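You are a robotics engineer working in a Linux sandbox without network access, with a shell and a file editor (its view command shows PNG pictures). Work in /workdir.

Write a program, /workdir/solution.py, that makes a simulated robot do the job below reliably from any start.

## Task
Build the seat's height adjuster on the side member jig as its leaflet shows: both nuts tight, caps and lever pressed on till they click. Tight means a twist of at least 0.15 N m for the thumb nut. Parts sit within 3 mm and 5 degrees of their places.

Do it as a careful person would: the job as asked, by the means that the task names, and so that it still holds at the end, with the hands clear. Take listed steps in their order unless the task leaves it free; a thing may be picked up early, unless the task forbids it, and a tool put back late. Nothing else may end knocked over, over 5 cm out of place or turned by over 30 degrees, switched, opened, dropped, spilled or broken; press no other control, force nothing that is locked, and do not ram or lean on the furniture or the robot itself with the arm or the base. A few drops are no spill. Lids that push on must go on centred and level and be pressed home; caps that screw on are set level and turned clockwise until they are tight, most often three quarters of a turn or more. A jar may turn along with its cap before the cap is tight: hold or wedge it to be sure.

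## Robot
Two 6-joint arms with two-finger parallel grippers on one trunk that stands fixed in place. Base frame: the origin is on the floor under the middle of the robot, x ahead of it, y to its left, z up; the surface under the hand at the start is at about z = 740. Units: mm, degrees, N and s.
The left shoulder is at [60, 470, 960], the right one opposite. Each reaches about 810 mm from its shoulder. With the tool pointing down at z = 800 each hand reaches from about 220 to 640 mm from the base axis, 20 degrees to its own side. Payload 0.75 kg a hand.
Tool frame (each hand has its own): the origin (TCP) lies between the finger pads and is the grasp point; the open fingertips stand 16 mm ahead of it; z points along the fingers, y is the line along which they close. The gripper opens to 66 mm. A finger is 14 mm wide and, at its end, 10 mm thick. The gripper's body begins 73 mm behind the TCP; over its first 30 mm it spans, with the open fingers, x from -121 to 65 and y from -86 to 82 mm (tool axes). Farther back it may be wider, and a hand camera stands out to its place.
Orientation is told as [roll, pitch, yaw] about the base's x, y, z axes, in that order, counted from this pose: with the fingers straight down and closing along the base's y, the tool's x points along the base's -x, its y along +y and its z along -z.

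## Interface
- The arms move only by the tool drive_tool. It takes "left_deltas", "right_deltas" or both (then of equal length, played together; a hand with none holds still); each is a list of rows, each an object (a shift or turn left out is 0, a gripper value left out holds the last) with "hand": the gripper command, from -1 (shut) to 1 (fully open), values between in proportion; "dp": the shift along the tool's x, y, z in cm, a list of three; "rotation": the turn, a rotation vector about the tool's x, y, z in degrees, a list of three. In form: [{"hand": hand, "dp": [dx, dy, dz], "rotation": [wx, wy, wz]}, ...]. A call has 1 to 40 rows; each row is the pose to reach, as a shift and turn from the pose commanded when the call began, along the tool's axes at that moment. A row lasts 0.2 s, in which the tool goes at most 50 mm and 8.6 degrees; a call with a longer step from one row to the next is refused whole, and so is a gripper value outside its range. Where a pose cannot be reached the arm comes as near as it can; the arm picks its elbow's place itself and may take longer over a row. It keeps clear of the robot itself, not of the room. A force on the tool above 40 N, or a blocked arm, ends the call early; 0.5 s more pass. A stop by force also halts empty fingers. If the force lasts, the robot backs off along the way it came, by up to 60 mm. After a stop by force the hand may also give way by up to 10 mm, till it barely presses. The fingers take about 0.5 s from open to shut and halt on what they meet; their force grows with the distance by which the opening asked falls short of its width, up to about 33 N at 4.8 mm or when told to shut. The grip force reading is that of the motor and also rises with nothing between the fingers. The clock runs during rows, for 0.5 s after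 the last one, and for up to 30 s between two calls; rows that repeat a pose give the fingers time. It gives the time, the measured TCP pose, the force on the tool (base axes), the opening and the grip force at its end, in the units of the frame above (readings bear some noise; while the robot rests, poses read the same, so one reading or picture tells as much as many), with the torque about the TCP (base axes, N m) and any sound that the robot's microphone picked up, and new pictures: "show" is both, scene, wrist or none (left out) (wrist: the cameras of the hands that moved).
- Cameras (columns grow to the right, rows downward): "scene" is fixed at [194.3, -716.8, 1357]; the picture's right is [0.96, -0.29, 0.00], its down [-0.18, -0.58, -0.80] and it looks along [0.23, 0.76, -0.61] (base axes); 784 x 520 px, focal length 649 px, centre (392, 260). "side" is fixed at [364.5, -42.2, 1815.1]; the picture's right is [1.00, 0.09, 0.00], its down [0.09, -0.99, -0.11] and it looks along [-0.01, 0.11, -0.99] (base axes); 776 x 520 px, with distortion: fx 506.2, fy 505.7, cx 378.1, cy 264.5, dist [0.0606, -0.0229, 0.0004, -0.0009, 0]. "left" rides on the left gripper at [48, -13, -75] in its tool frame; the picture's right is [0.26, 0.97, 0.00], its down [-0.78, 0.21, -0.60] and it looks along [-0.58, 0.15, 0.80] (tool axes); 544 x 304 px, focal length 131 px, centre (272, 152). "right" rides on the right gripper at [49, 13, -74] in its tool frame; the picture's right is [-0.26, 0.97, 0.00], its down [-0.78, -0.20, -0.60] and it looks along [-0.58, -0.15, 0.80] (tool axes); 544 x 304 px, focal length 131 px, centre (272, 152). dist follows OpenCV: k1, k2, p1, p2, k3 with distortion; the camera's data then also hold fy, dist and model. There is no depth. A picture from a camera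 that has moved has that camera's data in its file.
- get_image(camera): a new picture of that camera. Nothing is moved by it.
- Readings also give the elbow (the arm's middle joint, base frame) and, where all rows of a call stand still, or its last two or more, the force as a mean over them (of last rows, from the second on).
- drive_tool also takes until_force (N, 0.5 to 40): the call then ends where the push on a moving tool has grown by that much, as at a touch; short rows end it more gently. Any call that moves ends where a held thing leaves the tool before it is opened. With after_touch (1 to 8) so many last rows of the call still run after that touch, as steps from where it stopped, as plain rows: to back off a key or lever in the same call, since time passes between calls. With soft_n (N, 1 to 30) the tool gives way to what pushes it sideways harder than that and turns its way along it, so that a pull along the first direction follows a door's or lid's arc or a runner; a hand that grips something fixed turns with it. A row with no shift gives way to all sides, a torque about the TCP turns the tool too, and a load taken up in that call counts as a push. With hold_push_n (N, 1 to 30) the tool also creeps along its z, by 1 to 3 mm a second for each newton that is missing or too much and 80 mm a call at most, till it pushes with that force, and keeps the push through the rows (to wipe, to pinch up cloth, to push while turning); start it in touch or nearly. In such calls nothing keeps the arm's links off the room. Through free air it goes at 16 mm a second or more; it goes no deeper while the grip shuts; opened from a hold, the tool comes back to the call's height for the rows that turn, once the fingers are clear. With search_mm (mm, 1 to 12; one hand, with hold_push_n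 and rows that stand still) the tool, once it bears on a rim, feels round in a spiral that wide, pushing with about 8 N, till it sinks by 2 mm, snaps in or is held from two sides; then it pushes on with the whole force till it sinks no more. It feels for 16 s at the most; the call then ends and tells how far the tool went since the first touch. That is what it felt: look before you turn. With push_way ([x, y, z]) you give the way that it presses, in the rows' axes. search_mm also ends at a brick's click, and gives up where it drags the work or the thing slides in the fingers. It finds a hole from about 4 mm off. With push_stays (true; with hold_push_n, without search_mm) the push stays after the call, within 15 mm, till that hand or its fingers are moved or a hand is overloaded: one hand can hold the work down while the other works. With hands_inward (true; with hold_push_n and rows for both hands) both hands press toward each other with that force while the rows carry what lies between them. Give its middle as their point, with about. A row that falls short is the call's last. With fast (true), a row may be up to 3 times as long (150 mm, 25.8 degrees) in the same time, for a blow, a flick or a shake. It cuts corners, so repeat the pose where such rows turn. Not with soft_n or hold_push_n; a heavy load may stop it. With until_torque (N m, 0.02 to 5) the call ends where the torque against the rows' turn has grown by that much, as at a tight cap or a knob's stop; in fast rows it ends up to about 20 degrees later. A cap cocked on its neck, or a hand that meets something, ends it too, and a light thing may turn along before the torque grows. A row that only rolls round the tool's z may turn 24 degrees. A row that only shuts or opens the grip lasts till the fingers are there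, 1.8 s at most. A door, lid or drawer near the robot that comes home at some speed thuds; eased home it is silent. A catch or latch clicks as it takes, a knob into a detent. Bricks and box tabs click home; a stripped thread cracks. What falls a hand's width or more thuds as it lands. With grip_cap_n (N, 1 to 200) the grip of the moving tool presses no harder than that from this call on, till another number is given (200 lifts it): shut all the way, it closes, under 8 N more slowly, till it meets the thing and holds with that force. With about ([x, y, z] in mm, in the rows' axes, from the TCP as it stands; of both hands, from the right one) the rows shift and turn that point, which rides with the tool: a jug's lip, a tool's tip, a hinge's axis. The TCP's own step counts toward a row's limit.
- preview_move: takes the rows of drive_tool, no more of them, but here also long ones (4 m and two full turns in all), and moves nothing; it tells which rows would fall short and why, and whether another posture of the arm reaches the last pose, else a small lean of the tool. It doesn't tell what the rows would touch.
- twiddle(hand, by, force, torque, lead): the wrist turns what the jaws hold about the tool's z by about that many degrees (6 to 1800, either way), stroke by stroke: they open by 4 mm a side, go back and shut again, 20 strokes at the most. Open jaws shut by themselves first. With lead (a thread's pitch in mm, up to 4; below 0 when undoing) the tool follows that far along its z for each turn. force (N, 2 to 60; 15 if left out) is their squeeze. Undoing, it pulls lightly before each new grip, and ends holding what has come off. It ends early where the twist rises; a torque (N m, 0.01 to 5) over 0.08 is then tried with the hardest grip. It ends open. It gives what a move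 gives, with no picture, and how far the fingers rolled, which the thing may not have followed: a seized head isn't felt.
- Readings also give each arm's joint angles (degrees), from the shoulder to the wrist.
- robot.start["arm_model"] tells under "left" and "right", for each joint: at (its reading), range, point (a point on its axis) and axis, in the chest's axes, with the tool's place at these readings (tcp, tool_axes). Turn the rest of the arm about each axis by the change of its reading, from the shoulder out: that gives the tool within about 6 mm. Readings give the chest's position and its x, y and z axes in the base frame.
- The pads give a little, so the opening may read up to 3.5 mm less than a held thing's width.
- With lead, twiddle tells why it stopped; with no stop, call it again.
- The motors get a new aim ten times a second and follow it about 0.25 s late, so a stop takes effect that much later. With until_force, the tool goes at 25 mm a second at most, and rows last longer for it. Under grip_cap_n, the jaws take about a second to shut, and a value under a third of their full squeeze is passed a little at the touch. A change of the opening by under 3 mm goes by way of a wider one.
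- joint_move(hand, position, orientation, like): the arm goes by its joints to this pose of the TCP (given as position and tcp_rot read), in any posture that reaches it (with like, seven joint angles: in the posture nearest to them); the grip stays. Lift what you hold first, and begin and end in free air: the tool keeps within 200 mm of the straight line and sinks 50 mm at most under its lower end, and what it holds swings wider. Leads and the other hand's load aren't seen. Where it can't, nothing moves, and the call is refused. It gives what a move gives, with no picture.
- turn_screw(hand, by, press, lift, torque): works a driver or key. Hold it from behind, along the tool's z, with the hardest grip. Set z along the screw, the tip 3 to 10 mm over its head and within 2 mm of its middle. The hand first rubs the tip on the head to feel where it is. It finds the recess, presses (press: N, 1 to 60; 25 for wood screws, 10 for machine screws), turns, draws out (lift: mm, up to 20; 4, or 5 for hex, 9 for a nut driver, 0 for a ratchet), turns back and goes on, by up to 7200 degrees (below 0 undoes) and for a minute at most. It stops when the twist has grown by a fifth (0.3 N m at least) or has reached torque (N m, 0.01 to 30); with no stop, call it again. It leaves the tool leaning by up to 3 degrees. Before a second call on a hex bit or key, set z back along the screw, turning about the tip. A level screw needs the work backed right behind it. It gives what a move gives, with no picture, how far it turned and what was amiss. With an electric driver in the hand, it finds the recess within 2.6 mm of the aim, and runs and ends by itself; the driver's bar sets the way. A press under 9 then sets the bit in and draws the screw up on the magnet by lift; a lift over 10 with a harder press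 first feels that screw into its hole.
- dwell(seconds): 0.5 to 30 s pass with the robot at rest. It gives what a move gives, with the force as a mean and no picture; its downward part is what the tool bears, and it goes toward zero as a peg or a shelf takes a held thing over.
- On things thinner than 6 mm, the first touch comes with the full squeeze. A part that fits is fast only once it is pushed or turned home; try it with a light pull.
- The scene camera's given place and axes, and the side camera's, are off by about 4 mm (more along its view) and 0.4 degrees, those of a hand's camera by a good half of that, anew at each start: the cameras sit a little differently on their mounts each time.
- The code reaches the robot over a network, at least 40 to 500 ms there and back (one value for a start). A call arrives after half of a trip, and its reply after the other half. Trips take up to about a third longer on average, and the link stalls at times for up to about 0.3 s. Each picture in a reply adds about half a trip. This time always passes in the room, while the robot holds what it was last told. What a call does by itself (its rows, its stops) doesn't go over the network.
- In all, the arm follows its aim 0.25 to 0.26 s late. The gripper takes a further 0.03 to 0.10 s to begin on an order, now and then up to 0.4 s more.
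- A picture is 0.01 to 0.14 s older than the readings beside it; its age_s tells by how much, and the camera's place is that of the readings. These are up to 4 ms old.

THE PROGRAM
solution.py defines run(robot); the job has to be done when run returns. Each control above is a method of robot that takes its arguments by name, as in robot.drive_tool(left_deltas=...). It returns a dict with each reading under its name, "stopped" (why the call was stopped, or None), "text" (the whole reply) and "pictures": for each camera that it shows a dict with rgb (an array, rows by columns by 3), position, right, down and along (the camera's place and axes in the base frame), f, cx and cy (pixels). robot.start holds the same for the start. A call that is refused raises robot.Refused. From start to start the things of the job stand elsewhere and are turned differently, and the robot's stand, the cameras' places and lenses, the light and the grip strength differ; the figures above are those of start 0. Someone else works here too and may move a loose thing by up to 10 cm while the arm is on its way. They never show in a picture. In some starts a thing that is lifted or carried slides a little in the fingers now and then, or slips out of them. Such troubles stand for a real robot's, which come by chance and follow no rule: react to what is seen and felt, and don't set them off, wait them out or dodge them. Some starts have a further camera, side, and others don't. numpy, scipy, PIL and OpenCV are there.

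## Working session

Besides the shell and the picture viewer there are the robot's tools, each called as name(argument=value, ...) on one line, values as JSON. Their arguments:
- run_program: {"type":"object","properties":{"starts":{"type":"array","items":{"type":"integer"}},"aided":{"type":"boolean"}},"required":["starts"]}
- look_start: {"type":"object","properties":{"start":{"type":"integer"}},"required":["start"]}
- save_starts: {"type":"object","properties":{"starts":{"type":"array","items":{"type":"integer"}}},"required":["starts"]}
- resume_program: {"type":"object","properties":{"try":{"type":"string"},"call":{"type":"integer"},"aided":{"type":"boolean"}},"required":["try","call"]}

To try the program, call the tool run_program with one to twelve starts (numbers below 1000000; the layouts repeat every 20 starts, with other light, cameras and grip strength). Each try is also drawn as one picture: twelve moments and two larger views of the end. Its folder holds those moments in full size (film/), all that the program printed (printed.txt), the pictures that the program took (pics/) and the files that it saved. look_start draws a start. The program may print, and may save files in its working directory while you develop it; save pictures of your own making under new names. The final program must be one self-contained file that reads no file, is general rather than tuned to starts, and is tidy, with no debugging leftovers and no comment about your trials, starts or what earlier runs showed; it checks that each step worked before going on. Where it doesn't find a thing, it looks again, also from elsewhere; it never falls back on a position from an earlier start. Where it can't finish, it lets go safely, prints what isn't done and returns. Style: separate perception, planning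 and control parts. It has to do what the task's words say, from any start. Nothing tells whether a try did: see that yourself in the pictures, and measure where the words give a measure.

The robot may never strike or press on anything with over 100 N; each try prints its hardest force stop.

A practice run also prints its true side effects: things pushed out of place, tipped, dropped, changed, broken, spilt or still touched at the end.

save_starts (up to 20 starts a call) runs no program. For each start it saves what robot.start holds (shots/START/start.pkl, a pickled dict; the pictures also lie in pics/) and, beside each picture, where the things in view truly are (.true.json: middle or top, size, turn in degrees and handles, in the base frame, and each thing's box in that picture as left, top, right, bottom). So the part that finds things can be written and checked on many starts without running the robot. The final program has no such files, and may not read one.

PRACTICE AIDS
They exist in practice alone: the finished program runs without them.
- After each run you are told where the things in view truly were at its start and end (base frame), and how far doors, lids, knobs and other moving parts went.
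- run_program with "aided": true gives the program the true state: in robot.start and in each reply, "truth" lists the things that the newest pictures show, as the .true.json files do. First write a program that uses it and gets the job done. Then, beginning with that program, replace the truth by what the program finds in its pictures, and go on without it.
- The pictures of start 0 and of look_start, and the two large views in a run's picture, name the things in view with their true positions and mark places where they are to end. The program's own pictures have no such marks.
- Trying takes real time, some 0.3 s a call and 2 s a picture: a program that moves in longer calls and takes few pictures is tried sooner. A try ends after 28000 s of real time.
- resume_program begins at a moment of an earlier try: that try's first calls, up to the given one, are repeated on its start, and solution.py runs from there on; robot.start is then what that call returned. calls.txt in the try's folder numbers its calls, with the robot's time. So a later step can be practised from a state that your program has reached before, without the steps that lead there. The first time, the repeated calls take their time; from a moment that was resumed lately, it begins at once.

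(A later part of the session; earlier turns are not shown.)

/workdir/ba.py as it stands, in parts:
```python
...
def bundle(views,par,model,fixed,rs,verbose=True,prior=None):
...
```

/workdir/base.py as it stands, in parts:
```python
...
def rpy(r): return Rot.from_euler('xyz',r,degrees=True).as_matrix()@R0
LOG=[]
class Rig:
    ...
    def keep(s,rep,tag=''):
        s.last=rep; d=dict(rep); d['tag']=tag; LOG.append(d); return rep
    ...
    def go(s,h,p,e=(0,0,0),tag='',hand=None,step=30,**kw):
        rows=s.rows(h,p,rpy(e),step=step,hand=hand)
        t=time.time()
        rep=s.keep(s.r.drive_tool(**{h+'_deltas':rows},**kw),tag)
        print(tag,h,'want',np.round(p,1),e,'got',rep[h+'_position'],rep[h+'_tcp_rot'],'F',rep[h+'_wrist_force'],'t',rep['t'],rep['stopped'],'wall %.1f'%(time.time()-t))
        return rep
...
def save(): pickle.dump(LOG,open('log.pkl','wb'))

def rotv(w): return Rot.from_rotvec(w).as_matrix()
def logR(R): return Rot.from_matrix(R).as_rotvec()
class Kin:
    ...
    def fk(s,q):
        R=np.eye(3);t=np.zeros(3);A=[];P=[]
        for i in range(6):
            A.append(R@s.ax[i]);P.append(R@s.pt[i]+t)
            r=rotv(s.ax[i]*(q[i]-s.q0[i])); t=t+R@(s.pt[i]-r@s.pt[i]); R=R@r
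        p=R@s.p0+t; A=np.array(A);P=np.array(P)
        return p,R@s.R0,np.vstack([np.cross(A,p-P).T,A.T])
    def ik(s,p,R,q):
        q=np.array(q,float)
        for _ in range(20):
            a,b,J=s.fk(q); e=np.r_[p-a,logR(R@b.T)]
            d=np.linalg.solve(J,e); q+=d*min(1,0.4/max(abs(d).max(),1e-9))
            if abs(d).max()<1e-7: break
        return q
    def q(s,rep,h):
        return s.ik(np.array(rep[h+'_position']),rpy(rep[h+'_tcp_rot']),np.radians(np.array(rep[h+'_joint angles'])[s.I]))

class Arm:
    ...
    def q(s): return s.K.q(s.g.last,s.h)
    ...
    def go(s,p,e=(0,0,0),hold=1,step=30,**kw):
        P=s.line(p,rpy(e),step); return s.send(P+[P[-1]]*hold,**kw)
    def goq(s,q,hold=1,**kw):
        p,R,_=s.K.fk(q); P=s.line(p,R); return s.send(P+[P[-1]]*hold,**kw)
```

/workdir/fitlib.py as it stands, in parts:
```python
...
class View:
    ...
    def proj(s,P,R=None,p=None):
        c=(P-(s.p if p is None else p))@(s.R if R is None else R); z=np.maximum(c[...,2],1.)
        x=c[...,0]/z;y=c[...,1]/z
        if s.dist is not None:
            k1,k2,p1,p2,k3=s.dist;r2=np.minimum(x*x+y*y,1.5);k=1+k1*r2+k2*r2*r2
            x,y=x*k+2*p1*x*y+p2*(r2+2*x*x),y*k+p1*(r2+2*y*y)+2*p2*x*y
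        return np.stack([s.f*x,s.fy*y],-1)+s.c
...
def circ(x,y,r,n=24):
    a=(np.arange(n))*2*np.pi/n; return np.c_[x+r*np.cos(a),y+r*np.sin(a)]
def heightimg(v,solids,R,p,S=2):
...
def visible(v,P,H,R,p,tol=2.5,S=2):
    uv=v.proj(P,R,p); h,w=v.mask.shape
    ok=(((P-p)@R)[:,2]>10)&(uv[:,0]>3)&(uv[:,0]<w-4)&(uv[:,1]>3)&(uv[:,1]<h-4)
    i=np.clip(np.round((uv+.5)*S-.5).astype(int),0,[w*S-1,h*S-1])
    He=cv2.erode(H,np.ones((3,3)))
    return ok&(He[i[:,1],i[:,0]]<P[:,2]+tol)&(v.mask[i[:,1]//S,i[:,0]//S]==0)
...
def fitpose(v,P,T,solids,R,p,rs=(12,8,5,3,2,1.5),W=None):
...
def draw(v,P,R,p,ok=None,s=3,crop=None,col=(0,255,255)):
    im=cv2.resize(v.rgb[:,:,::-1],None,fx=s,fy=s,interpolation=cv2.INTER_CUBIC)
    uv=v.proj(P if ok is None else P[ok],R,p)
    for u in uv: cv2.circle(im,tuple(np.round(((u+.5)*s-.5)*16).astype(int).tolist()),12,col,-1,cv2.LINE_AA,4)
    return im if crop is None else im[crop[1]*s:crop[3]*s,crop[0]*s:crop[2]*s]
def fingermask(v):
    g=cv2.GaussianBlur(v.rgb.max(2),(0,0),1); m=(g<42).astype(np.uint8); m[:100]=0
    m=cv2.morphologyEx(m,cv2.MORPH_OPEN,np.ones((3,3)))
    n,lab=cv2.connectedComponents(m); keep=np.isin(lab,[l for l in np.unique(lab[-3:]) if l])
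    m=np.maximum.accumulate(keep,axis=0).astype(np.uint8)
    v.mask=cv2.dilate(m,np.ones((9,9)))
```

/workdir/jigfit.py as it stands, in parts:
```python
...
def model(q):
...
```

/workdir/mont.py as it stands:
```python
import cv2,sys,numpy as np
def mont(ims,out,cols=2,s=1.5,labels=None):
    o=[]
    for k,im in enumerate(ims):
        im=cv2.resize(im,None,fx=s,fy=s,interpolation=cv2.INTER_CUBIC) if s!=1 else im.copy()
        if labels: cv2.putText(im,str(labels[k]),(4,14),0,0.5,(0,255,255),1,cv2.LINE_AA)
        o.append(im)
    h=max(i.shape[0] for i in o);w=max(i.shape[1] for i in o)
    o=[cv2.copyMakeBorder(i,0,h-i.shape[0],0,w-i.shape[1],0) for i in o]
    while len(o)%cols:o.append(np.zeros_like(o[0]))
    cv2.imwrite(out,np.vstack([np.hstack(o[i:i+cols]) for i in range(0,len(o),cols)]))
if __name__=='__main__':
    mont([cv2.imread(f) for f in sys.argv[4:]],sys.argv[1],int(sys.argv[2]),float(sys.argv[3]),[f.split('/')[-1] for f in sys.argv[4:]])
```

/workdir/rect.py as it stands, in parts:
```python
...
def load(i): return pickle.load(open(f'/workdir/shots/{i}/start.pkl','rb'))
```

View /workdir/v/a.png

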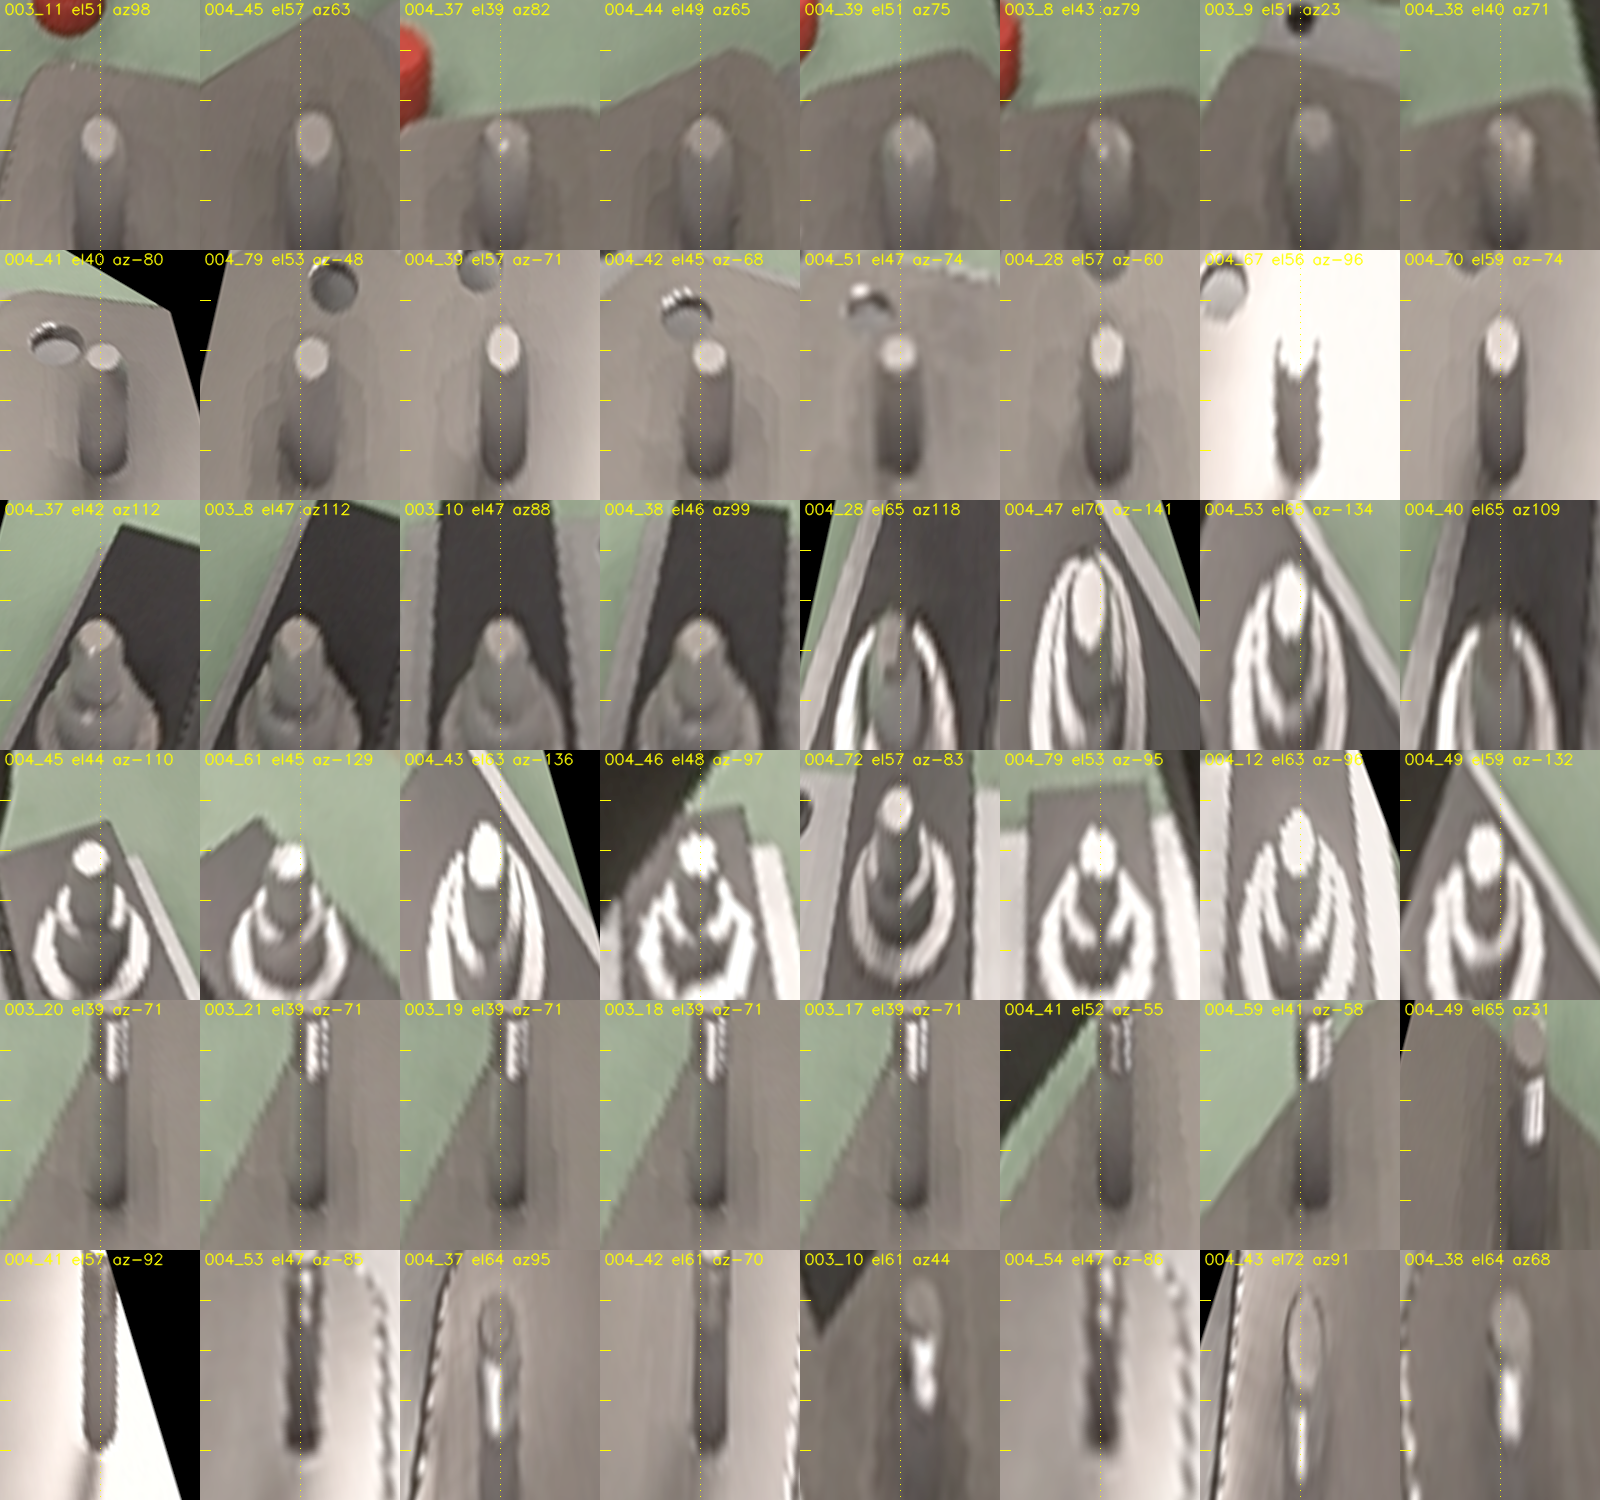

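```bash
cd /workdir; cat > pins2.py <<'E'
from ba import *
import jigfit
views,par=pickle.load(open('ba.pkl','rb'))
par.update(p0x=30.5,p0y=114.5,p1x=30.5,p1y=-85,p2x=-65,p2y=84,p3x=-65,p3y=-115,p4x=66,p4y=-4.5,p5x=-6,p5y=-4.5,pz=46,pr=3.5,sz=68,sr=3.2,wr=12,wz=28,cr=7.8,cz=35,qz=46,pR=5,sR=4)
def model2(q):
    P,T,G,sol=jigfit.model(q);P=[P];T=[T];G=list(G)
    def ring(x,y,r,z,n,g):
        c=circ(0,0,1,n);P.append(np.c_[c*r+[x,y],np.full(n,z)]);T.append(np.c_[-c[:,1],c[:,0],np.zeros(n)]);G.extend([g]*n)
    for i in range(6):
        x,y=q[f'p{i}x'],q[f'p{i}y']
        if i<4:
            z=q['pz'] if i<2 else q['qz']
            ring(x,y,q['pr'],z,14,f'pin{i}'); sol+=[(circ(x,y,5),26,z-3),(circ(x,y,q['pr']),z-3,z)]
        else: ring(x,y,q['sr'],q['sz'],14,f'pin{i}'); sol.append((circ(x,y,3.6),26,q['sz']))
        if i in(2,3): ring(x,y,q['wr'],q['wz'],30,'wash');ring(x,y,q['cr'],q['cz'],20,'col'); sol+=[(circ(x,y,q['wr']),26,q['wz']),(circ(x,y,q['cr']),26,q['cz'])]
    return np.vstack(P),np.vstack(T),np.array(G),sol
if __name__=='__main__':
    bundle(views,par,model2,('boy','box0','box1','bz','pR','sR'),[3,3,2.5,2.5,2,2,2,2,2,1.5,1.5,1.5,1.5,1.5])
    pickle.dump((views,par),open('ba2.pkl','wb'))
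    from mont import mont
    P,T,G,sol=model2(par);ims=[]
    for v in views:
        if v.name in('004_39','004_43','003_8','004_70'): ims.append(draw(v,P,v.Rj,v.pj,visible(v,P,heightimg(v,sol,v.Rj,v.pj),v.Rj,v.pj),s=3,crop=(190,0,480,150)))
    mont(ims,'v/a.png',2,1)
E
python3 pins2.py | cut -c1-3000 | sed 's/.*m10y/m10y/; s/.*slot/slot/'
```

```text
m10y': 146.04, 'p0x': 30.1, 'p0y': 114.98, 'p1x': 30.12, 'p1y': -85.14, 'p2x': -64.97, 'p2y': 85.08, 'p3x': -64.92, 'p3y': -115.14, 'p4x': 66.04, 'p4y': -6.09, 'p5x': -5.83, 'p5y': -6.12, 'pz': 46.05, 'pr': 3.28, 'sz': 66.2, 'sr': 2.91, 'wr': 11.64, 'wz': 28.13, 'cr': 8.11, 'cz': 34.31, 'qz': 45.99, 'pR': 5.0, 'sR': 4.0}
slot': (2140, 0.06, 0.02), 'pin0': (433, 0.14, 0.03), 'pin1': (369, 0.11, 0.03), 'pin2': (374, 0.15, 0.05), 'wash': (1297, 0.12, 0.04), 'col': (812, 0.4, 0.06), 'pin4': (357, 0.19, 0.0), 'pin5': (394, 0.2, 0.02), 'rail0': (134, 0.07, 0.04), 'pin3': (256, 0.15, 0.03)}
```

View /workdir/v/a.png

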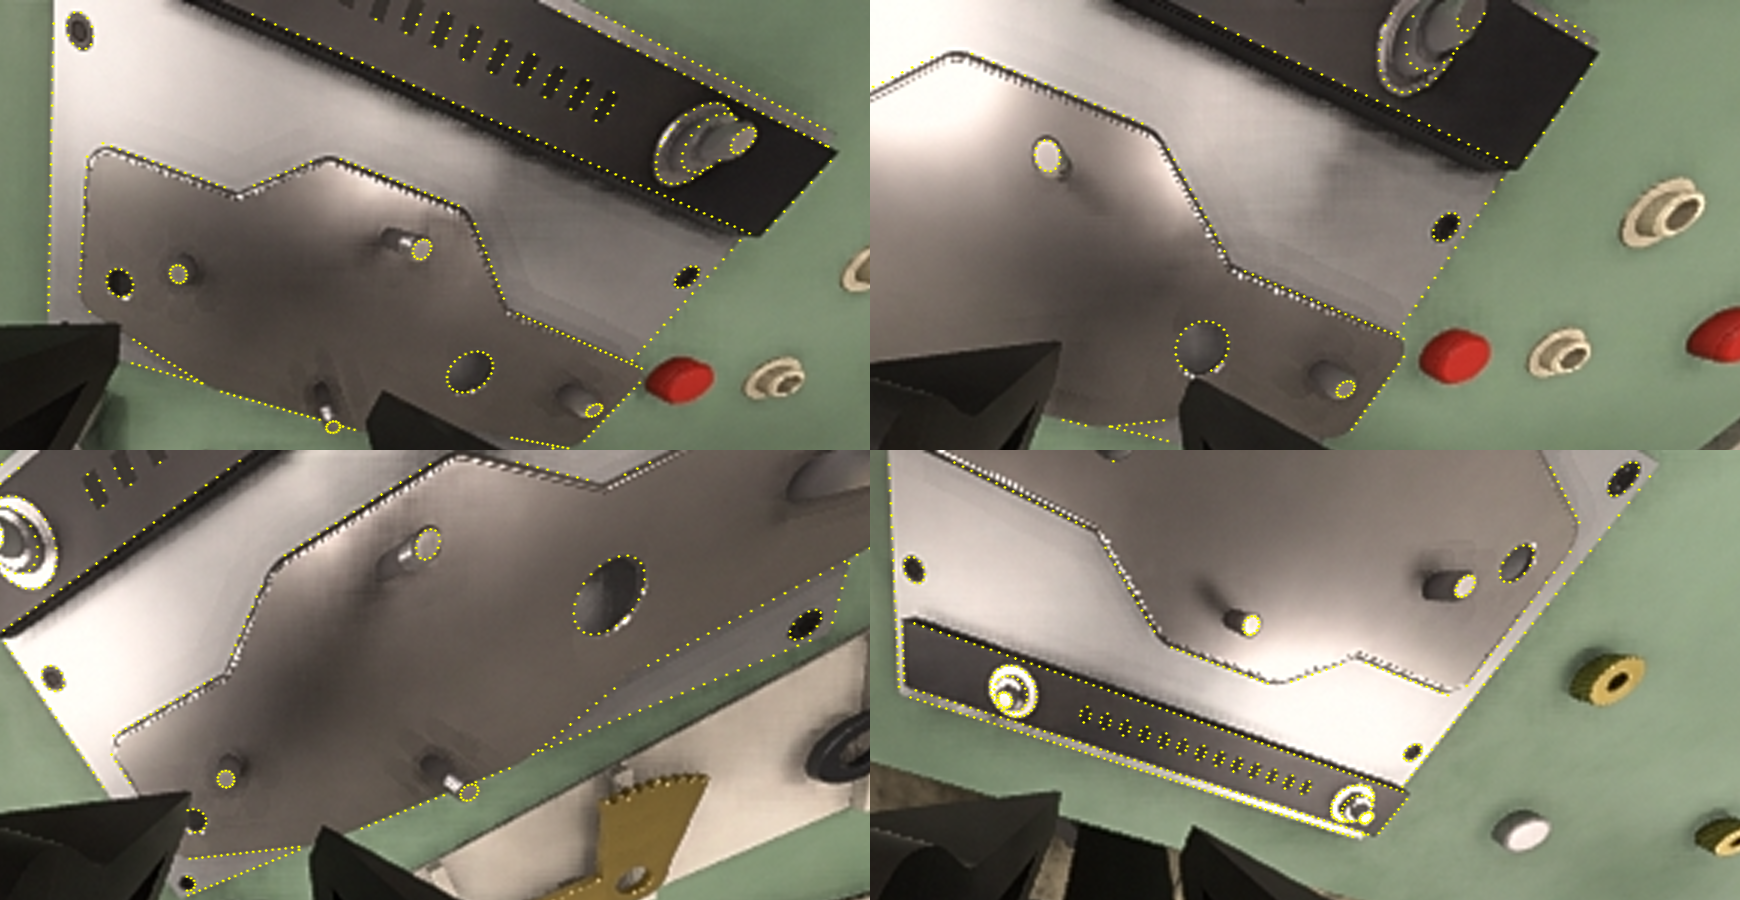

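```bash
cd /workdir
cat > kin1.py <<'E'
from pins2 import *
from scipy.optimize import least_squares
np.set_printoptions(precision=2,suppress=True,linewidth=200)
views,par=pickle.load(open('ba2.pkl','rb'));P,T,G,sol=model2(par)
D=[]
for run,ks in (('004',range(3,81)),):
    L=pickle.load(open(f'runs/{run}_start0/log.pkl','rb'));K=Kin(L[0],'left')
    for k in ks:
        if 'left' not in (L[k].get('pictures') or {}): continue
        v=View(L[k]['pictures']['left']);fingermask(v)
        R,p,fr,e=fitpose(v,P,T,sol,rotv(np.radians([-1,3,2]))@v.R,v.p-ORG+[8,4,2],rs=(14,10,8,5,3,2,1.5,1.5))
        n=visible(v,P,heightimg(v,sol,R,p),R,p).sum()
        if fr>.8 and n>300:
            q=K.q(L[k],'left');tp,tR=np.array(L[k]['left_position']),rpy(L[k]['left_tcp_rot'])
            D.append((k,q,R,p,tR.T@v.R,tR.T@(v.p-tp),v.R,v.p,K.ik(L[k]['cp'],L[k]['cR'],q)))
pickle.dump((K,D),open('kin1.pkl','wb'))
E
python3 kin1.py; cat > kin2.py <<'E'
from base import *
from scipy.optimize import least_squares
np.set_printoptions(precision=2,suppress=True,linewidth=200)
K,D=pickle.load(open('kin1.pkl','rb'))
Rc=Rot.from_matrix([d[4] for d in D]).mean().as_matrix();pc=np.mean([d[5] for d in D],0);print(Rc,pc)
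ORG=np.array([370.2,59.6,740])
for k,q,R,p,_,_,Rr,pr,qc in D:
    q=K.ik(pr-Rr@Rc.T@pc,Rr@Rc.T,q)
    Rt=R@Rc.T;qt=K.ik(p+ORG-Rt@pc,Rt,q)
    print(k,np.degrees(q),np.degrees(qt-q),p+ORG-pr,np.degrees(logR(R@Rr.T)))
E
python3 kin2.py
```

```text
[[ 0.26 -0.78 -0.58]
 [ 0.97  0.21  0.15]
 [-0.   -0.6   0.8 ]] [ 47.9  -12.72 -74.06]
3 [52.32 33.5  72.02 -0.08 74.28 52.37] [-1.76  0.62 -1.43  2.6   1.78 -0.05] [9.35 3.17 4.2 ] [-0.82  2.58  2.36]
4 [52.33 33.53 72.04 -0.09 74.28 52.38] [-1.78  0.61 -1.41  2.62  1.77 -0.06] [9.4  3.3  4.24] [-0.82  2.59  2.37]
5 [52.34 33.71 71.93  0.21 74.36 52.36] [-1.76  0.49 -1.18  2.58  1.62 -0.01] [9.06 3.6  4.14] [-0.83  2.53  2.39]
6 [52.52 34.22 71.91  0.69 74.96 52.91] [-1.68  0.48 -1.19  2.46  1.63  0.06] [8.74 3.23 4.21] [-0.76  2.43  2.36]
7 [52.81 34.34 71.81  0.71 75.12 53.17] [-1.68  0.52 -1.24  2.51  1.65  0.04] [8.78 3.06 4.13] [-0.76  2.49  2.35]
8 [52.84 34.59 71.63  1.37 75.33 53.48] [-1.66  0.5  -1.23  2.45  1.66  0.09] [8.78 3.04 4.24] [-0.72  2.45  2.35]
9 [53.08 35.01 70.93  1.63 76.13 54.2 ] [-1.65  0.46 -1.12  2.39  1.56  0.11] [8.68 3.18 3.97] [-0.69  2.39  2.32]
10 [53.3  35.3  70.67  2.28 76.32 54.46] [-1.64  0.41 -1.09  2.36  1.58  0.13] [8.69 3.26 4.37] [-0.68  2.37  2.32]
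11 [53.45 35.53 70.3   2.54 77.04 54.63] [-1.57  0.47 -1.15  2.29  1.55  0.21] [8.5  2.74 4.05] [-0.65  2.3   2.29]
12 [53.87 35.85 69.85  2.84 77.35 55.53] [-1.56  0.41 -1.05  2.25  1.52  0.23] [8.37 2.91 4.09] [-0.6   2.28  2.28]
13 [53.86 35.86 69.86  2.72 77.3  55.13] [-1.56  0.44 -1.1   2.27  1.57  0.22] [8.38 2.84 4.14] [-0.6   2.31  2.28]
14 [53.76 35.85 69.88  2.3  76.89 55.01] [-1.56  0.46 -1.14  2.29  1.59  0.22] [8.35 2.77 4.1 ] [-0.61  2.33  2.29]
15 [53.64 35.85 70.06  1.9  76.32 54.49] [-1.61  0.47 -1.17  2.37  1.61  0.13] [8.64 2.95 4.21] [-0.66  2.38  2.29]
16 [53.32 35.82 70.3   1.47 76.01 54.23] [-1.64  0.51 -1.24  2.41  1.66  0.11] [8.8  2.95 4.22] [-0.69  2.42  2.33]
17 [53.16 35.83 70.31  1.02 76.03 53.7 ] [-1.64  0.5  -1.2   2.44  1.61  0.09] [8.67 2.97 4.08] [-0.73  2.43  2.34]
18 [52.76 35.83 70.63  1.01 75.67 53.29] [-1.7   0.54 -1.27  2.52  1.67  0.04] [9.05 3.12 4.14] [-0.77  2.5   2.38]
19 [52.61 35.8  71.25  0.55 74.86 52.69] [-1.73  0.6  -1.38  2.57  1.77  0.04] [9.25 3.03 4.14] [-0.76  2.55  2.46]
20 [52.51 35.8  71.67 -0.02 74.25 52.27] [-1.72  0.55 -1.31  2.56  1.72  0.03] [9.06 3.11 4.13] [-0.77  2.52  2.47]
21 [52.36 35.77 71.74 -0.59 74.16 52.12] [-1.7   0.54 -1.33  2.52  1.72  0.05] [8.93 3.05 4.2 ] [-0.77  2.47  2.47]
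22 [52.08 35.73 71.86 -0.7  73.77 51.81] [-1.75  0.64 -1.5   2.6   1.86 -0.08] [9.35 3.08 4.23] [-0.79  2.57  2.43]
23 [51.75 35.63 72.26 -0.81 73.44 51.  ] [-1.71  0.65 -1.48  2.55  1.8  -0.01] [9.16 2.89 4.  ] [-0.79  2.51  2.46]
24 [51.74 35.4  72.49 -1.61 73.25 50.78] [-1.74  0.61 -1.41  2.61  1.72 -0.05] [9.1  3.01 3.92] [-0.86  2.51  2.48]
25 [51.53 35.19 72.84 -1.99 72.55 50.28] [-1.73  0.63 -1.46  2.62  1.8  -0.03] [9.   2.96 4.01] [-0.83  2.53  2.5 ]
26 [51.26 34.81 73.36 -2.38 72.02 50.12] [-1.77  0.61 -1.46  2.69  1.79 -0.14] [9.14 3.18 4.18] [-0.91  2.56  2.49]
27 [51.05 34.58 73.59 -2.71 71.56 49.54] [-1.74  0.68 -1.56  2.69  1.87 -0.14] [9.03 2.94 3.99] [-0.87  2.6   2.47]
28 [50.96 34.27 73.98 -3.4  71.28 49.3 ] [-1.78  0.7  -1.56  2.71  1.82 -0.21] [9.24 3.1  3.79] [-0.91  2.59  2.46]
29 [50.94 34.23 74.01 -2.97 71.24 49.43] [-1.78  0.64 -1.45  2.7   1.74 -0.17] [9.16 3.24 3.78] [-0.92  2.55  2.49]
30 [50.93 34.18 74.01 -2.7  71.84 49.75] [-1.76  0.72 -1.6   2.69  1.86 -0.15] [9.24 2.86 3.91] [-0.89  2.58  2.47]
31 [51.19 34.23 73.39 -2.45 72.56 49.93] [-1.78  0.68 -1.55  2.74  1.85 -0.19] [9.18 3.07 4.05] [-0.91  2.64  2.43]
32 [51.47 34.13 73.33 -2.02 72.67 50.64] [-1.74  0.75 -1.68  2.64  1.93 -0.12] [9.29 2.66 4.1 ] [-0.82  2.58  2.41]
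33 [51.5  34.2  73.15 -1.36 73.   50.99] [-1.72  0.63 -1.48  2.6   1.83 -0.04] [8.95 2.94 4.18] [-0.81  2.54  2.43]
34 [51.66 34.21 72.68 -0.85 73.42 51.15] [-1.76  0.63 -1.41  2.64  1.76 -0.08] [9.13 3.17 3.92] [-0.84  2.59  2.41]
35 [51.97 34.22 72.57 -0.69 73.72 51.86] [-1.79  0.57 -1.33  2.6   1.69 -0.07] [9.43 3.47 4.03] [-0.85  2.53  2.44]
36 [52.15 34.22 71.89 -0.27 74.46 51.87] [-1.79  0.58 -1.34  2.63  1.73 -0.05] [9.34 3.45 4.13] [-0.84  2.59  2.42]
37 [54.06 65.44 18.23 -0.17 96.78 53.78] [ -1.46   7.51 -15.39   2.33   8.81   0.32] [9.49 3.7  4.1 ] [-0.6   2.38  1.21]
38 [57.23 54.86 35.47 -0.18 92.24 56.92] [-1.58  1.75 -3.75  2.45  2.95  0.13] [9.99 3.18 4.36] [-0.56  2.56  1.62]
39 [48.52 42.39 66.6  -0.22 73.44 48.4 ] [-1.61  0.85 -1.93  2.51  2.08 -0.04] [9.2  2.7  4.18] [-0.87  2.44  2.32]
40 [51.52 34.46 72.73 -0.19 74.65 51.44] [-1.75  0.59 -1.35  2.58  1.74 -0.04] [9.03 3.23 4.  ] [-0.81  2.55  2.42]
42 [44.36 21.5  93.08 -0.21 66.94 44.28] [-1.78  0.5  -1.08  2.57  1.49 -0.13] [7.59 2.72 3.61] [-1.09  2.28  2.69]
43 [55.3  67.2  14.27 -0.1  98.97 13.46] [-1.39 -0.56  0.94  2.46  0.57  0.14] [8.45 2.32 3.69] [-0.65  2.55  1.16]
44 [56.27 48.64 46.83 -0.07 87.18 14.16] [-1.41  1.45 -3.08  2.44  2.55  0.32] [7.76 1.23 3.64] [-0.6   2.53  1.88]
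45 [50.38 41.36 67.86 -0.08 73.31  8.16] [-1.41  0.82 -1.86  2.46  1.91  0.28] [6.66 1.12 3.34] [-0.84  2.34  2.44]
46 [50.73 30.76 78.18 -0.07 73.14  8.55] [-1.48  0.58 -1.3   2.43  1.49  0.28] [6.   1.38 3.1 ] [-0.89  2.26  2.5 ]
47 [43.74 27.88 90.72 -0.02 63.51  1.51] [-1.42  0.63 -1.41  2.48  1.67  0.26] [5.31 0.61 2.93] [-0.99  2.15  2.82]
48 [43.69 17.68 98.48 -0.01 65.36  1.44] [-1.37  0.47 -0.87  2.35  1.05  0.38] [3.85 0.45 1.89] [-1.1   1.92  2.75]
49 [ 57.59  61.37  26.16  -0.14  93.03 -29.3 ] [-1.18  4.69 -9.77  2.48  5.96  0.61] [5.78 1.38 2.67] [-0.59  2.54  1.46]
50 [ 55.75  49.26  45.97  -0.14  87.37 -31.46] [-1.29  1.29 -2.86  2.63  2.44  0.37] [5.43 1.7  2.48] [-0.77  2.64  1.81]
51 [ 52.9   40.15  70.31  -0.13  72.02 -34.25] [-1.35  0.54 -1.41  2.71  1.7   0.26] [4.16 2.01 2.24] [-0.9   2.52  2.51]
52 [ 50.17  30.87  77.69  -0.14  73.31 -37.04] [-1.19  0.48 -1.11  2.52  1.38  0.47] [2.61 1.39 1.46] [-0.97  2.3   2.43]
53 [ 46.32  26.69  92.73  -0.11  62.69 -40.87] [-1.17  0.18 -0.67  2.48  1.1   0.53] [1.26 1.63 1.5 ] [-1.06  1.97  2.89]
54 [ 42.53  18.52  97.38  -0.09  65.62 -44.64] [-1.06  0.25 -0.67  2.47  1.03  0.65] [0.28 0.73 0.99] [-1.22  1.94  2.75]
55 [ 60.71  49.71  48.42  -0.23  82.23 -70.99] [-1.13  0.29 -0.98  2.56  1.46  0.53] [3.   3.82 0.91] [-0.58  2.59  1.98]
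56 [ 57.19  47.49  48.92  -0.24  85.69 -74.84] [-1.12  0.12 -0.63  2.61  1.15  0.52] [2.4  4.14 0.62] [-0.87  2.51  1.9 ]
57 [ 56.35  33.91  80.58  -0.24  67.68 -75.64] [-1.1  -0.07 -0.29  2.49  1.13  0.57] [0.81 4.29 0.79] [-0.63  2.3   2.68]
58 [ 51.52  29.72  80.56  -0.25  72.32 -80.48] [-1.03  0.09 -0.55  2.48  1.25  0.62] [0.36 3.39 0.6 ] [-0.83  2.3   2.48]
59 [ 49.71  20.81 102.17  -0.21  58.8  -82.28] [-1.01 -0.32  0.17  2.45  0.67  0.76] [-1.79  4.44  0.23] [-0.93  1.89  3.09]
60 [ 44.13  16.91 100.39  -0.15  64.95 -87.89] [-0.85 -0.22  0.04  2.3   0.72  0.92] [-2.45  3.25  0.  ] [-1.07  1.79  2.81]
61 [  49.74   30.04   80.18   -0.5    69.91 -175.05] [-1.37 -0.77  0.95  2.53  0.43  0.28] [2.67 9.57 0.67] [-1.09  2.2   2.52]
62 [  49.64   36.69   60.87   -0.5    82.83 -175.44] [-1.18 -1.08  1.48  2.37  0.07  0.43] [1.61 9.02 1.13] [-1.18  2.09  1.94]
67 [  52.42   32.43   76.14   -0.66   71.86 -128.13] [-1.14 -0.49  0.45  2.52  0.75  0.44] [ 0.91  7.37 -0.02] [-0.92  2.31  2.37]
68 [  48.95   35.85   62.44   -0.67   82.15 -131.36] [-0.94 -0.42  0.35  2.35  0.74  0.71] [ 0.14  6.1  -0.02] [-1.03  2.18  1.98]
70 [  57.08   25.1    82.53   -0.57   73.94 -123.12] [-1.17 -0.41  0.31  2.55  0.88  0.44] [ 0.99  6.91 -0.24] [-0.69  2.44  2.37]
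77 [ 77.62   4.63 119.47  -2.51  57.77   5.93] [-2.18 -0.14  0.14  2.41  0.62 -0.53] [5.11 2.57 1.3 ] [0.14 2.1  3.01]
79 [ 64.23  30.92  81.97  -2.19  66.84 -97.67] [-1.12 -0.46  0.49  2.49  0.66  0.5 ] [ 1.21  6.94 -0.43] [-0.41  2.35  2.6 ]
80 [  55.93   31.78   80.73   -2.14   67.28 -106.04] [-1.08 -0.4   0.36  2.47  0.71  0.54] [ 0.48  6.67 -0.37] [-0.75  2.24  2.57]
```

```bash
cd /workdir; cat > kin3.py <<'E'
from base import *
from scipy.optimize import least_squares
np.set_printoptions(precision=2,suppress=True,linewidth=200)
K,D=pickle.load(open('kin1.pkl','rb'))
D=[d for d in D if d[0]>36 or d[0]%4==0]
Rc=Rot.from_matrix([d[4] for d in D]).mean().as_matrix();pc=np.mean([d[5] for d in D],0)
Q=[K.ik(d[7]-d[6]@Rc.T@pc,d[6]@Rc.T,d[1]) for d in D]
Q=[q if abs(q-d[1]).max()<.01 else d[1] for q,d in zip(Q,D)]
def grav(q):
    p,R,J=K.fk(q)
    def tq(pt): return J[2]+np.cross(J[3:].T,pt-p)[:,2]
    w=p-R[:,2]*199.7
    return -tq(w)/500,-(tq(p-R[:,2]*120)-tq(w))/80,-(tq(p+R[:,0]*100)-tq(p))/100
Gs=[grav(q) for q in Q]
def res(x,mode,show=False):
    out=[]
    for (k,_,R,p,_,_,Rr,pr,qc),q,(g1,g2,g3) in zip(D,Q,Gs):
        dq=x[:6].copy()
        if mode>0: dq[1]+=x[15]*g1[1];dq[2]+=x[16]*g1[2]
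        if mode>1: dq[3]+=x[17]*g2[3]+x[18]*g3[3];dq[4]+=x[19]*g2[4]+x[20]*g3[4]
        if mode>2: dq+=x[21:27]*np.sin(q)+x[27:33]*np.cos(q)
        a,b,_=K.fk(q+np.radians(dq)); a0,b0,_=K.fk(q)
        tR=b@b0.T@Rr@Rc.T; tp=a-a0+pr-Rr@Rc.T@pc
        cp=tp+tR@(pc+x[6:9]);cR=tR@rotv(np.radians(x[9:12]))@Rc
        Rj=rotv([0,0,np.radians(x[14])]);pj=np.array([370+x[12],60+x[13],740])
        e=np.r_[Rj@(p+R@Rc.T@(-pc))+pj-(cp+cR@Rc.T@(-pc)),np.degrees(logR(Rj@R@cR.T))*3];out.append(e)
        if show:print(k,e)
    return np.r_[np.ravel(out),x*.03]
for mode in (0,1,2,3):
    s=least_squares(res,np.zeros(33),args=(mode,))
    print(mode,s.x,'\n rms',np.sqrt((s.fun[:-33].reshape(-1,6)**2).mean(0)))
E
python3 kin3.py
```

```text
0 [-1.39 -0.57  0.67  2.56  0.68  1.34 -3.2   0.2  -0.11 -0.07  0.06  0.48 -1.53  1.5   0.63  0.    0.    0.    0.    0.    0.    0.    0.    0.    0.    0.    0.    0.    0.    0.    0.    0.    0.  ] 
 rms [0.5  0.34 0.21 0.25 0.38 0.14]
1 [-1.39 -2.08  1.88  2.55  1.32  1.39 -3.23  0.25  4.95 -0.06  0.05  0.51 -2.36  2.25  0.62  0.99 -2.38  0.    0.    0.    0.    0.    0.    0.    0.    0.    0.    0.    0.    0.    0.    0.    0.  ] 
 rms [0.37 0.32 0.18 0.23 0.36 0.15]
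2 [-1.39 -2.14  1.91  2.55  1.37  1.42 -3.37  0.26  5.23 -0.06 -0.01  0.53 -2.42  2.3   0.62  1.02 -2.44  0.42 -0.07  1.11 -0.08  0.    0.    0.    0.    0.    0.    0.    0.    0.    0.    0.    0.  ] 
 rms [0.37 0.32 0.18 0.23 0.35 0.15]
3 [-1.83 -3.21  4.14  1.44  1.04  1.4  -3.35  0.24  5.33 -0.05  0.04  0.49 -2.17  1.42  0.59  5.27 -8.31  9.76 -0.02  1.56 -0.04  0.26 -3.34  0.76  8.21  0.65  0.02  0.45 -1.39  0.24  1.11 -0.43 -0.  ] 
 rms [0.31 0.28 0.16 0.22 0.33 0.18]
```

```bash
cd /workdir
python3 - <<'E'
from fitlib import *
from mont import mont
L=pickle.load(open('runs/003_start0/log.pkl','rb'))
ims=[]
for k in (16,18,20,21):
    v=View(L[k]['pictures']['left']);g=L[k]['left_finger_gap']
    im=(255*(v.rgb[:,:,::-1]/255.)**.5).astype(np.uint8)
    s=5;x0,y0,x1,y1=190,95,370,215
    im=cv2.resize(im[y0:y1,x0:x1],None,fx=s,fy=s,interpolation=cv2.INTER_CUBIC)
    Rc=np.array([[.26,-.78,-.58],[.97,.21,.15],[0,-.6,.8]]);Rc=Rot.from_matrix(Rc).as_matrix()@rotv(np.radians([0,0,0]));pc=np.array([47.9-3.3,-12.72+.25,-74.06])
    for sy in(-1,1):
        for sx in(-1,1):
            for z in (16,0):
                u=v.proj(np.array([7*sx,sy*g/2,z]),Rc,pc); cv2.circle(im,tuple(((u-[x0,y0]+.5)*s).astype(int).tolist()),3,(0,255,255) if z else (255,0,255),-1)
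    ims.append(im)
mont(ims,'v/a.png',2,1)
E
```

```text
(no output)
```

View /workdir/v/a.png

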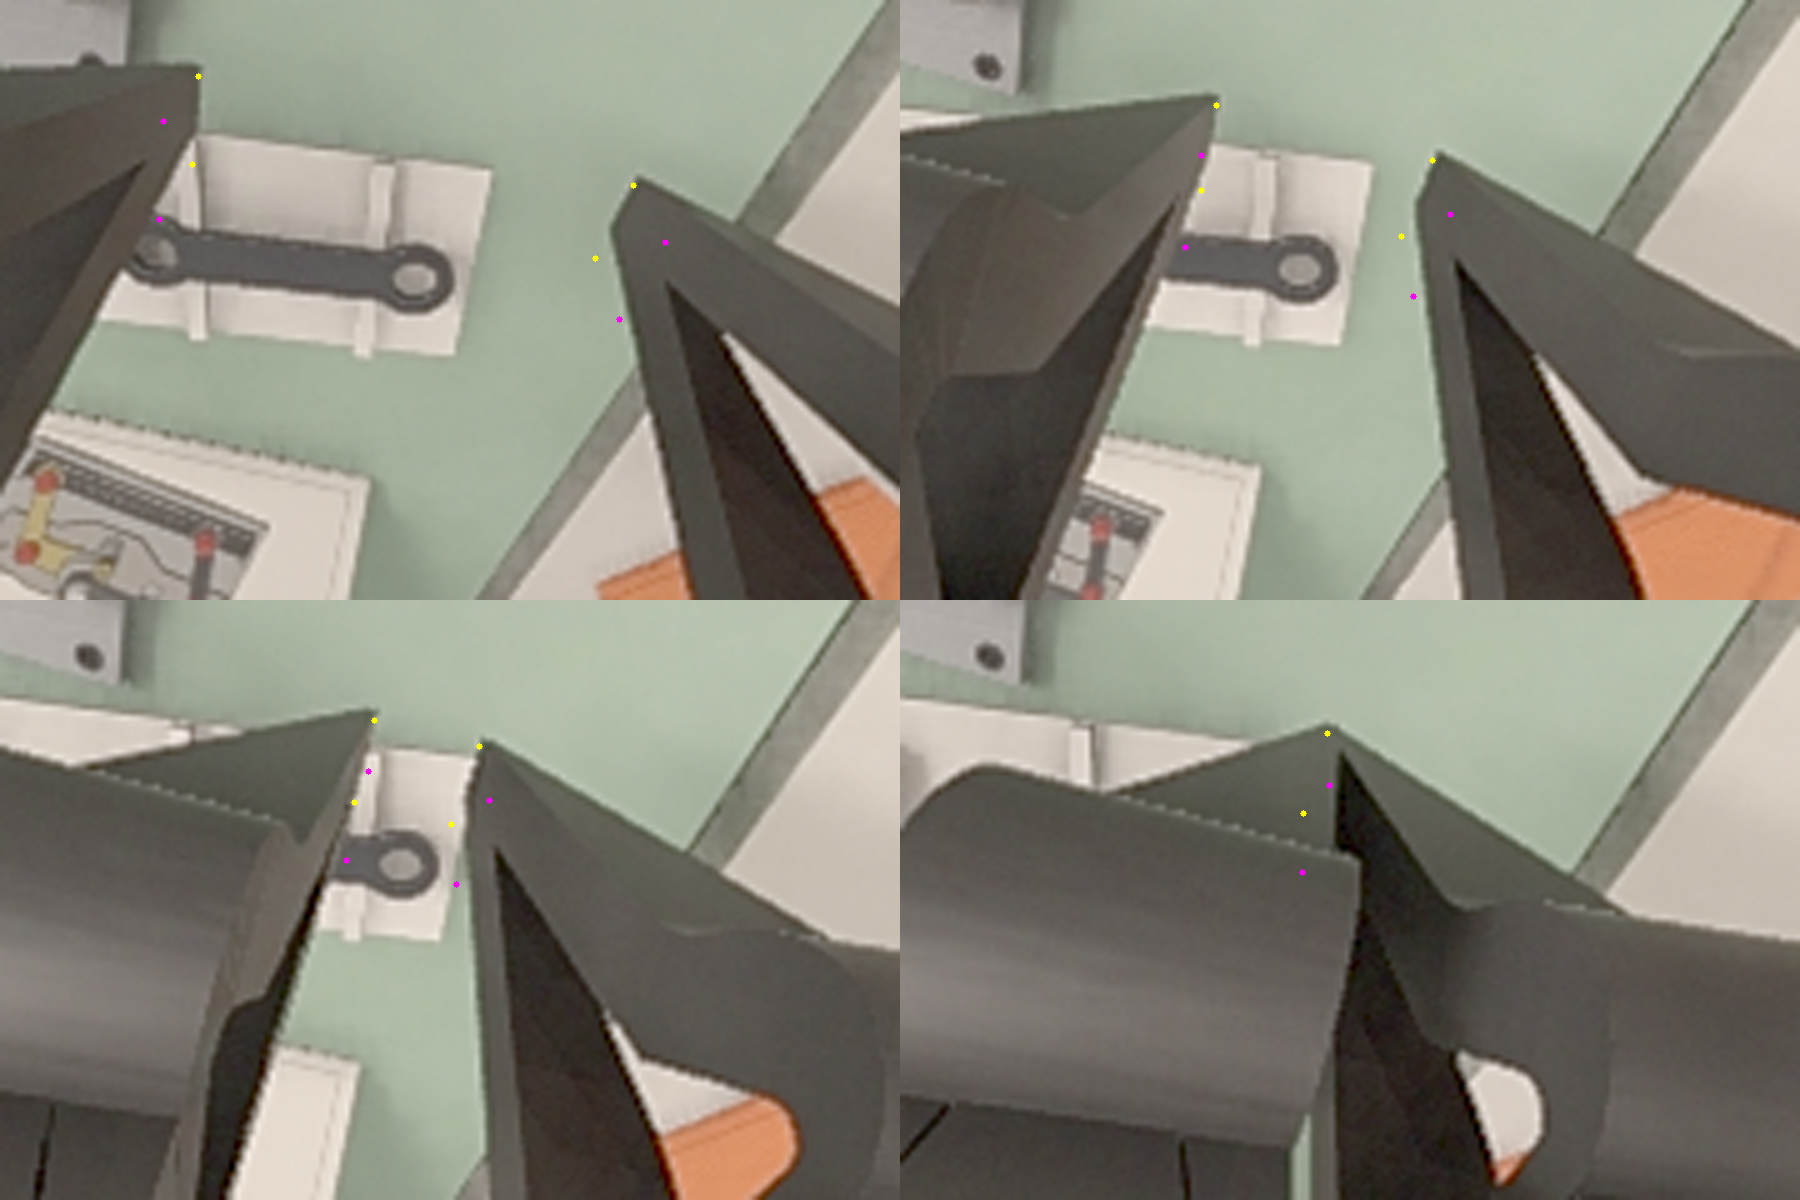

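```bash
cd /workdir; cat base.py > solution.py; cat >> solution.py <<'E'
def run(robot):
    g=Rig(robot); g.keep(robot.start,'start')
    rng=np.random.default_rng(1)
    A={h:Arm(g,h) for h in ('left','right')}
    print(robot.preview_move(left_deltas=[{'dp':[0,0,0]}])['text'])
    r=robot.preview_move(left_deltas=[{'dp':[-60,0,0]}]);print(r['text'],r.keys())
    def jm(a,p,e):
        r=g.keep(robot.joint_move(hand=a.h,position=list(map(float,p)),orientation=list(map(float,e))),'jm')
        a.cp=np.array(p,float);a.cR=rpy(e);LOG[-1].update(h=a.h,cp=a.cp.copy(),cR=a.cR.copy())
        return r
    print(jm(A['left'],[300,450,1000],[0,0,0])['text'])
    jm(A['right'],[300,-450,1000],[0,0,0])
    for h,sg in (('left',1),('right',-1)):
        a=A[h]
        for k in range(14):
            rad=rng.uniform(330,585);az=np.radians(rng.uniform(15,55))
            p=np.array([60+rad*np.cos(az),sg*(470-rad*np.sin(az)),rng.uniform(860,900)])
            if p[0]>500: p[0]=500
            a.go(p,(0,0,rng.uniform(-60,60)),tag='far')
            q=a.qc()
            for j in range(3):
                d=np.radians([1.5,3.5,2.5,1.5,1.5,1.5])*rng.choice([-1,1],6)
                if np.degrees(q[2]+d[2])<20: d[2]=abs(d[2])
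                a.goq(q+d*(1 if j%2 else .3),tag='rand')
            if k%5==4: jm(a,p,[0,0,0])
        jm(a,[300,sg*450,1000],[0,0,0])
    save()
E
```

```text
(no output)
```

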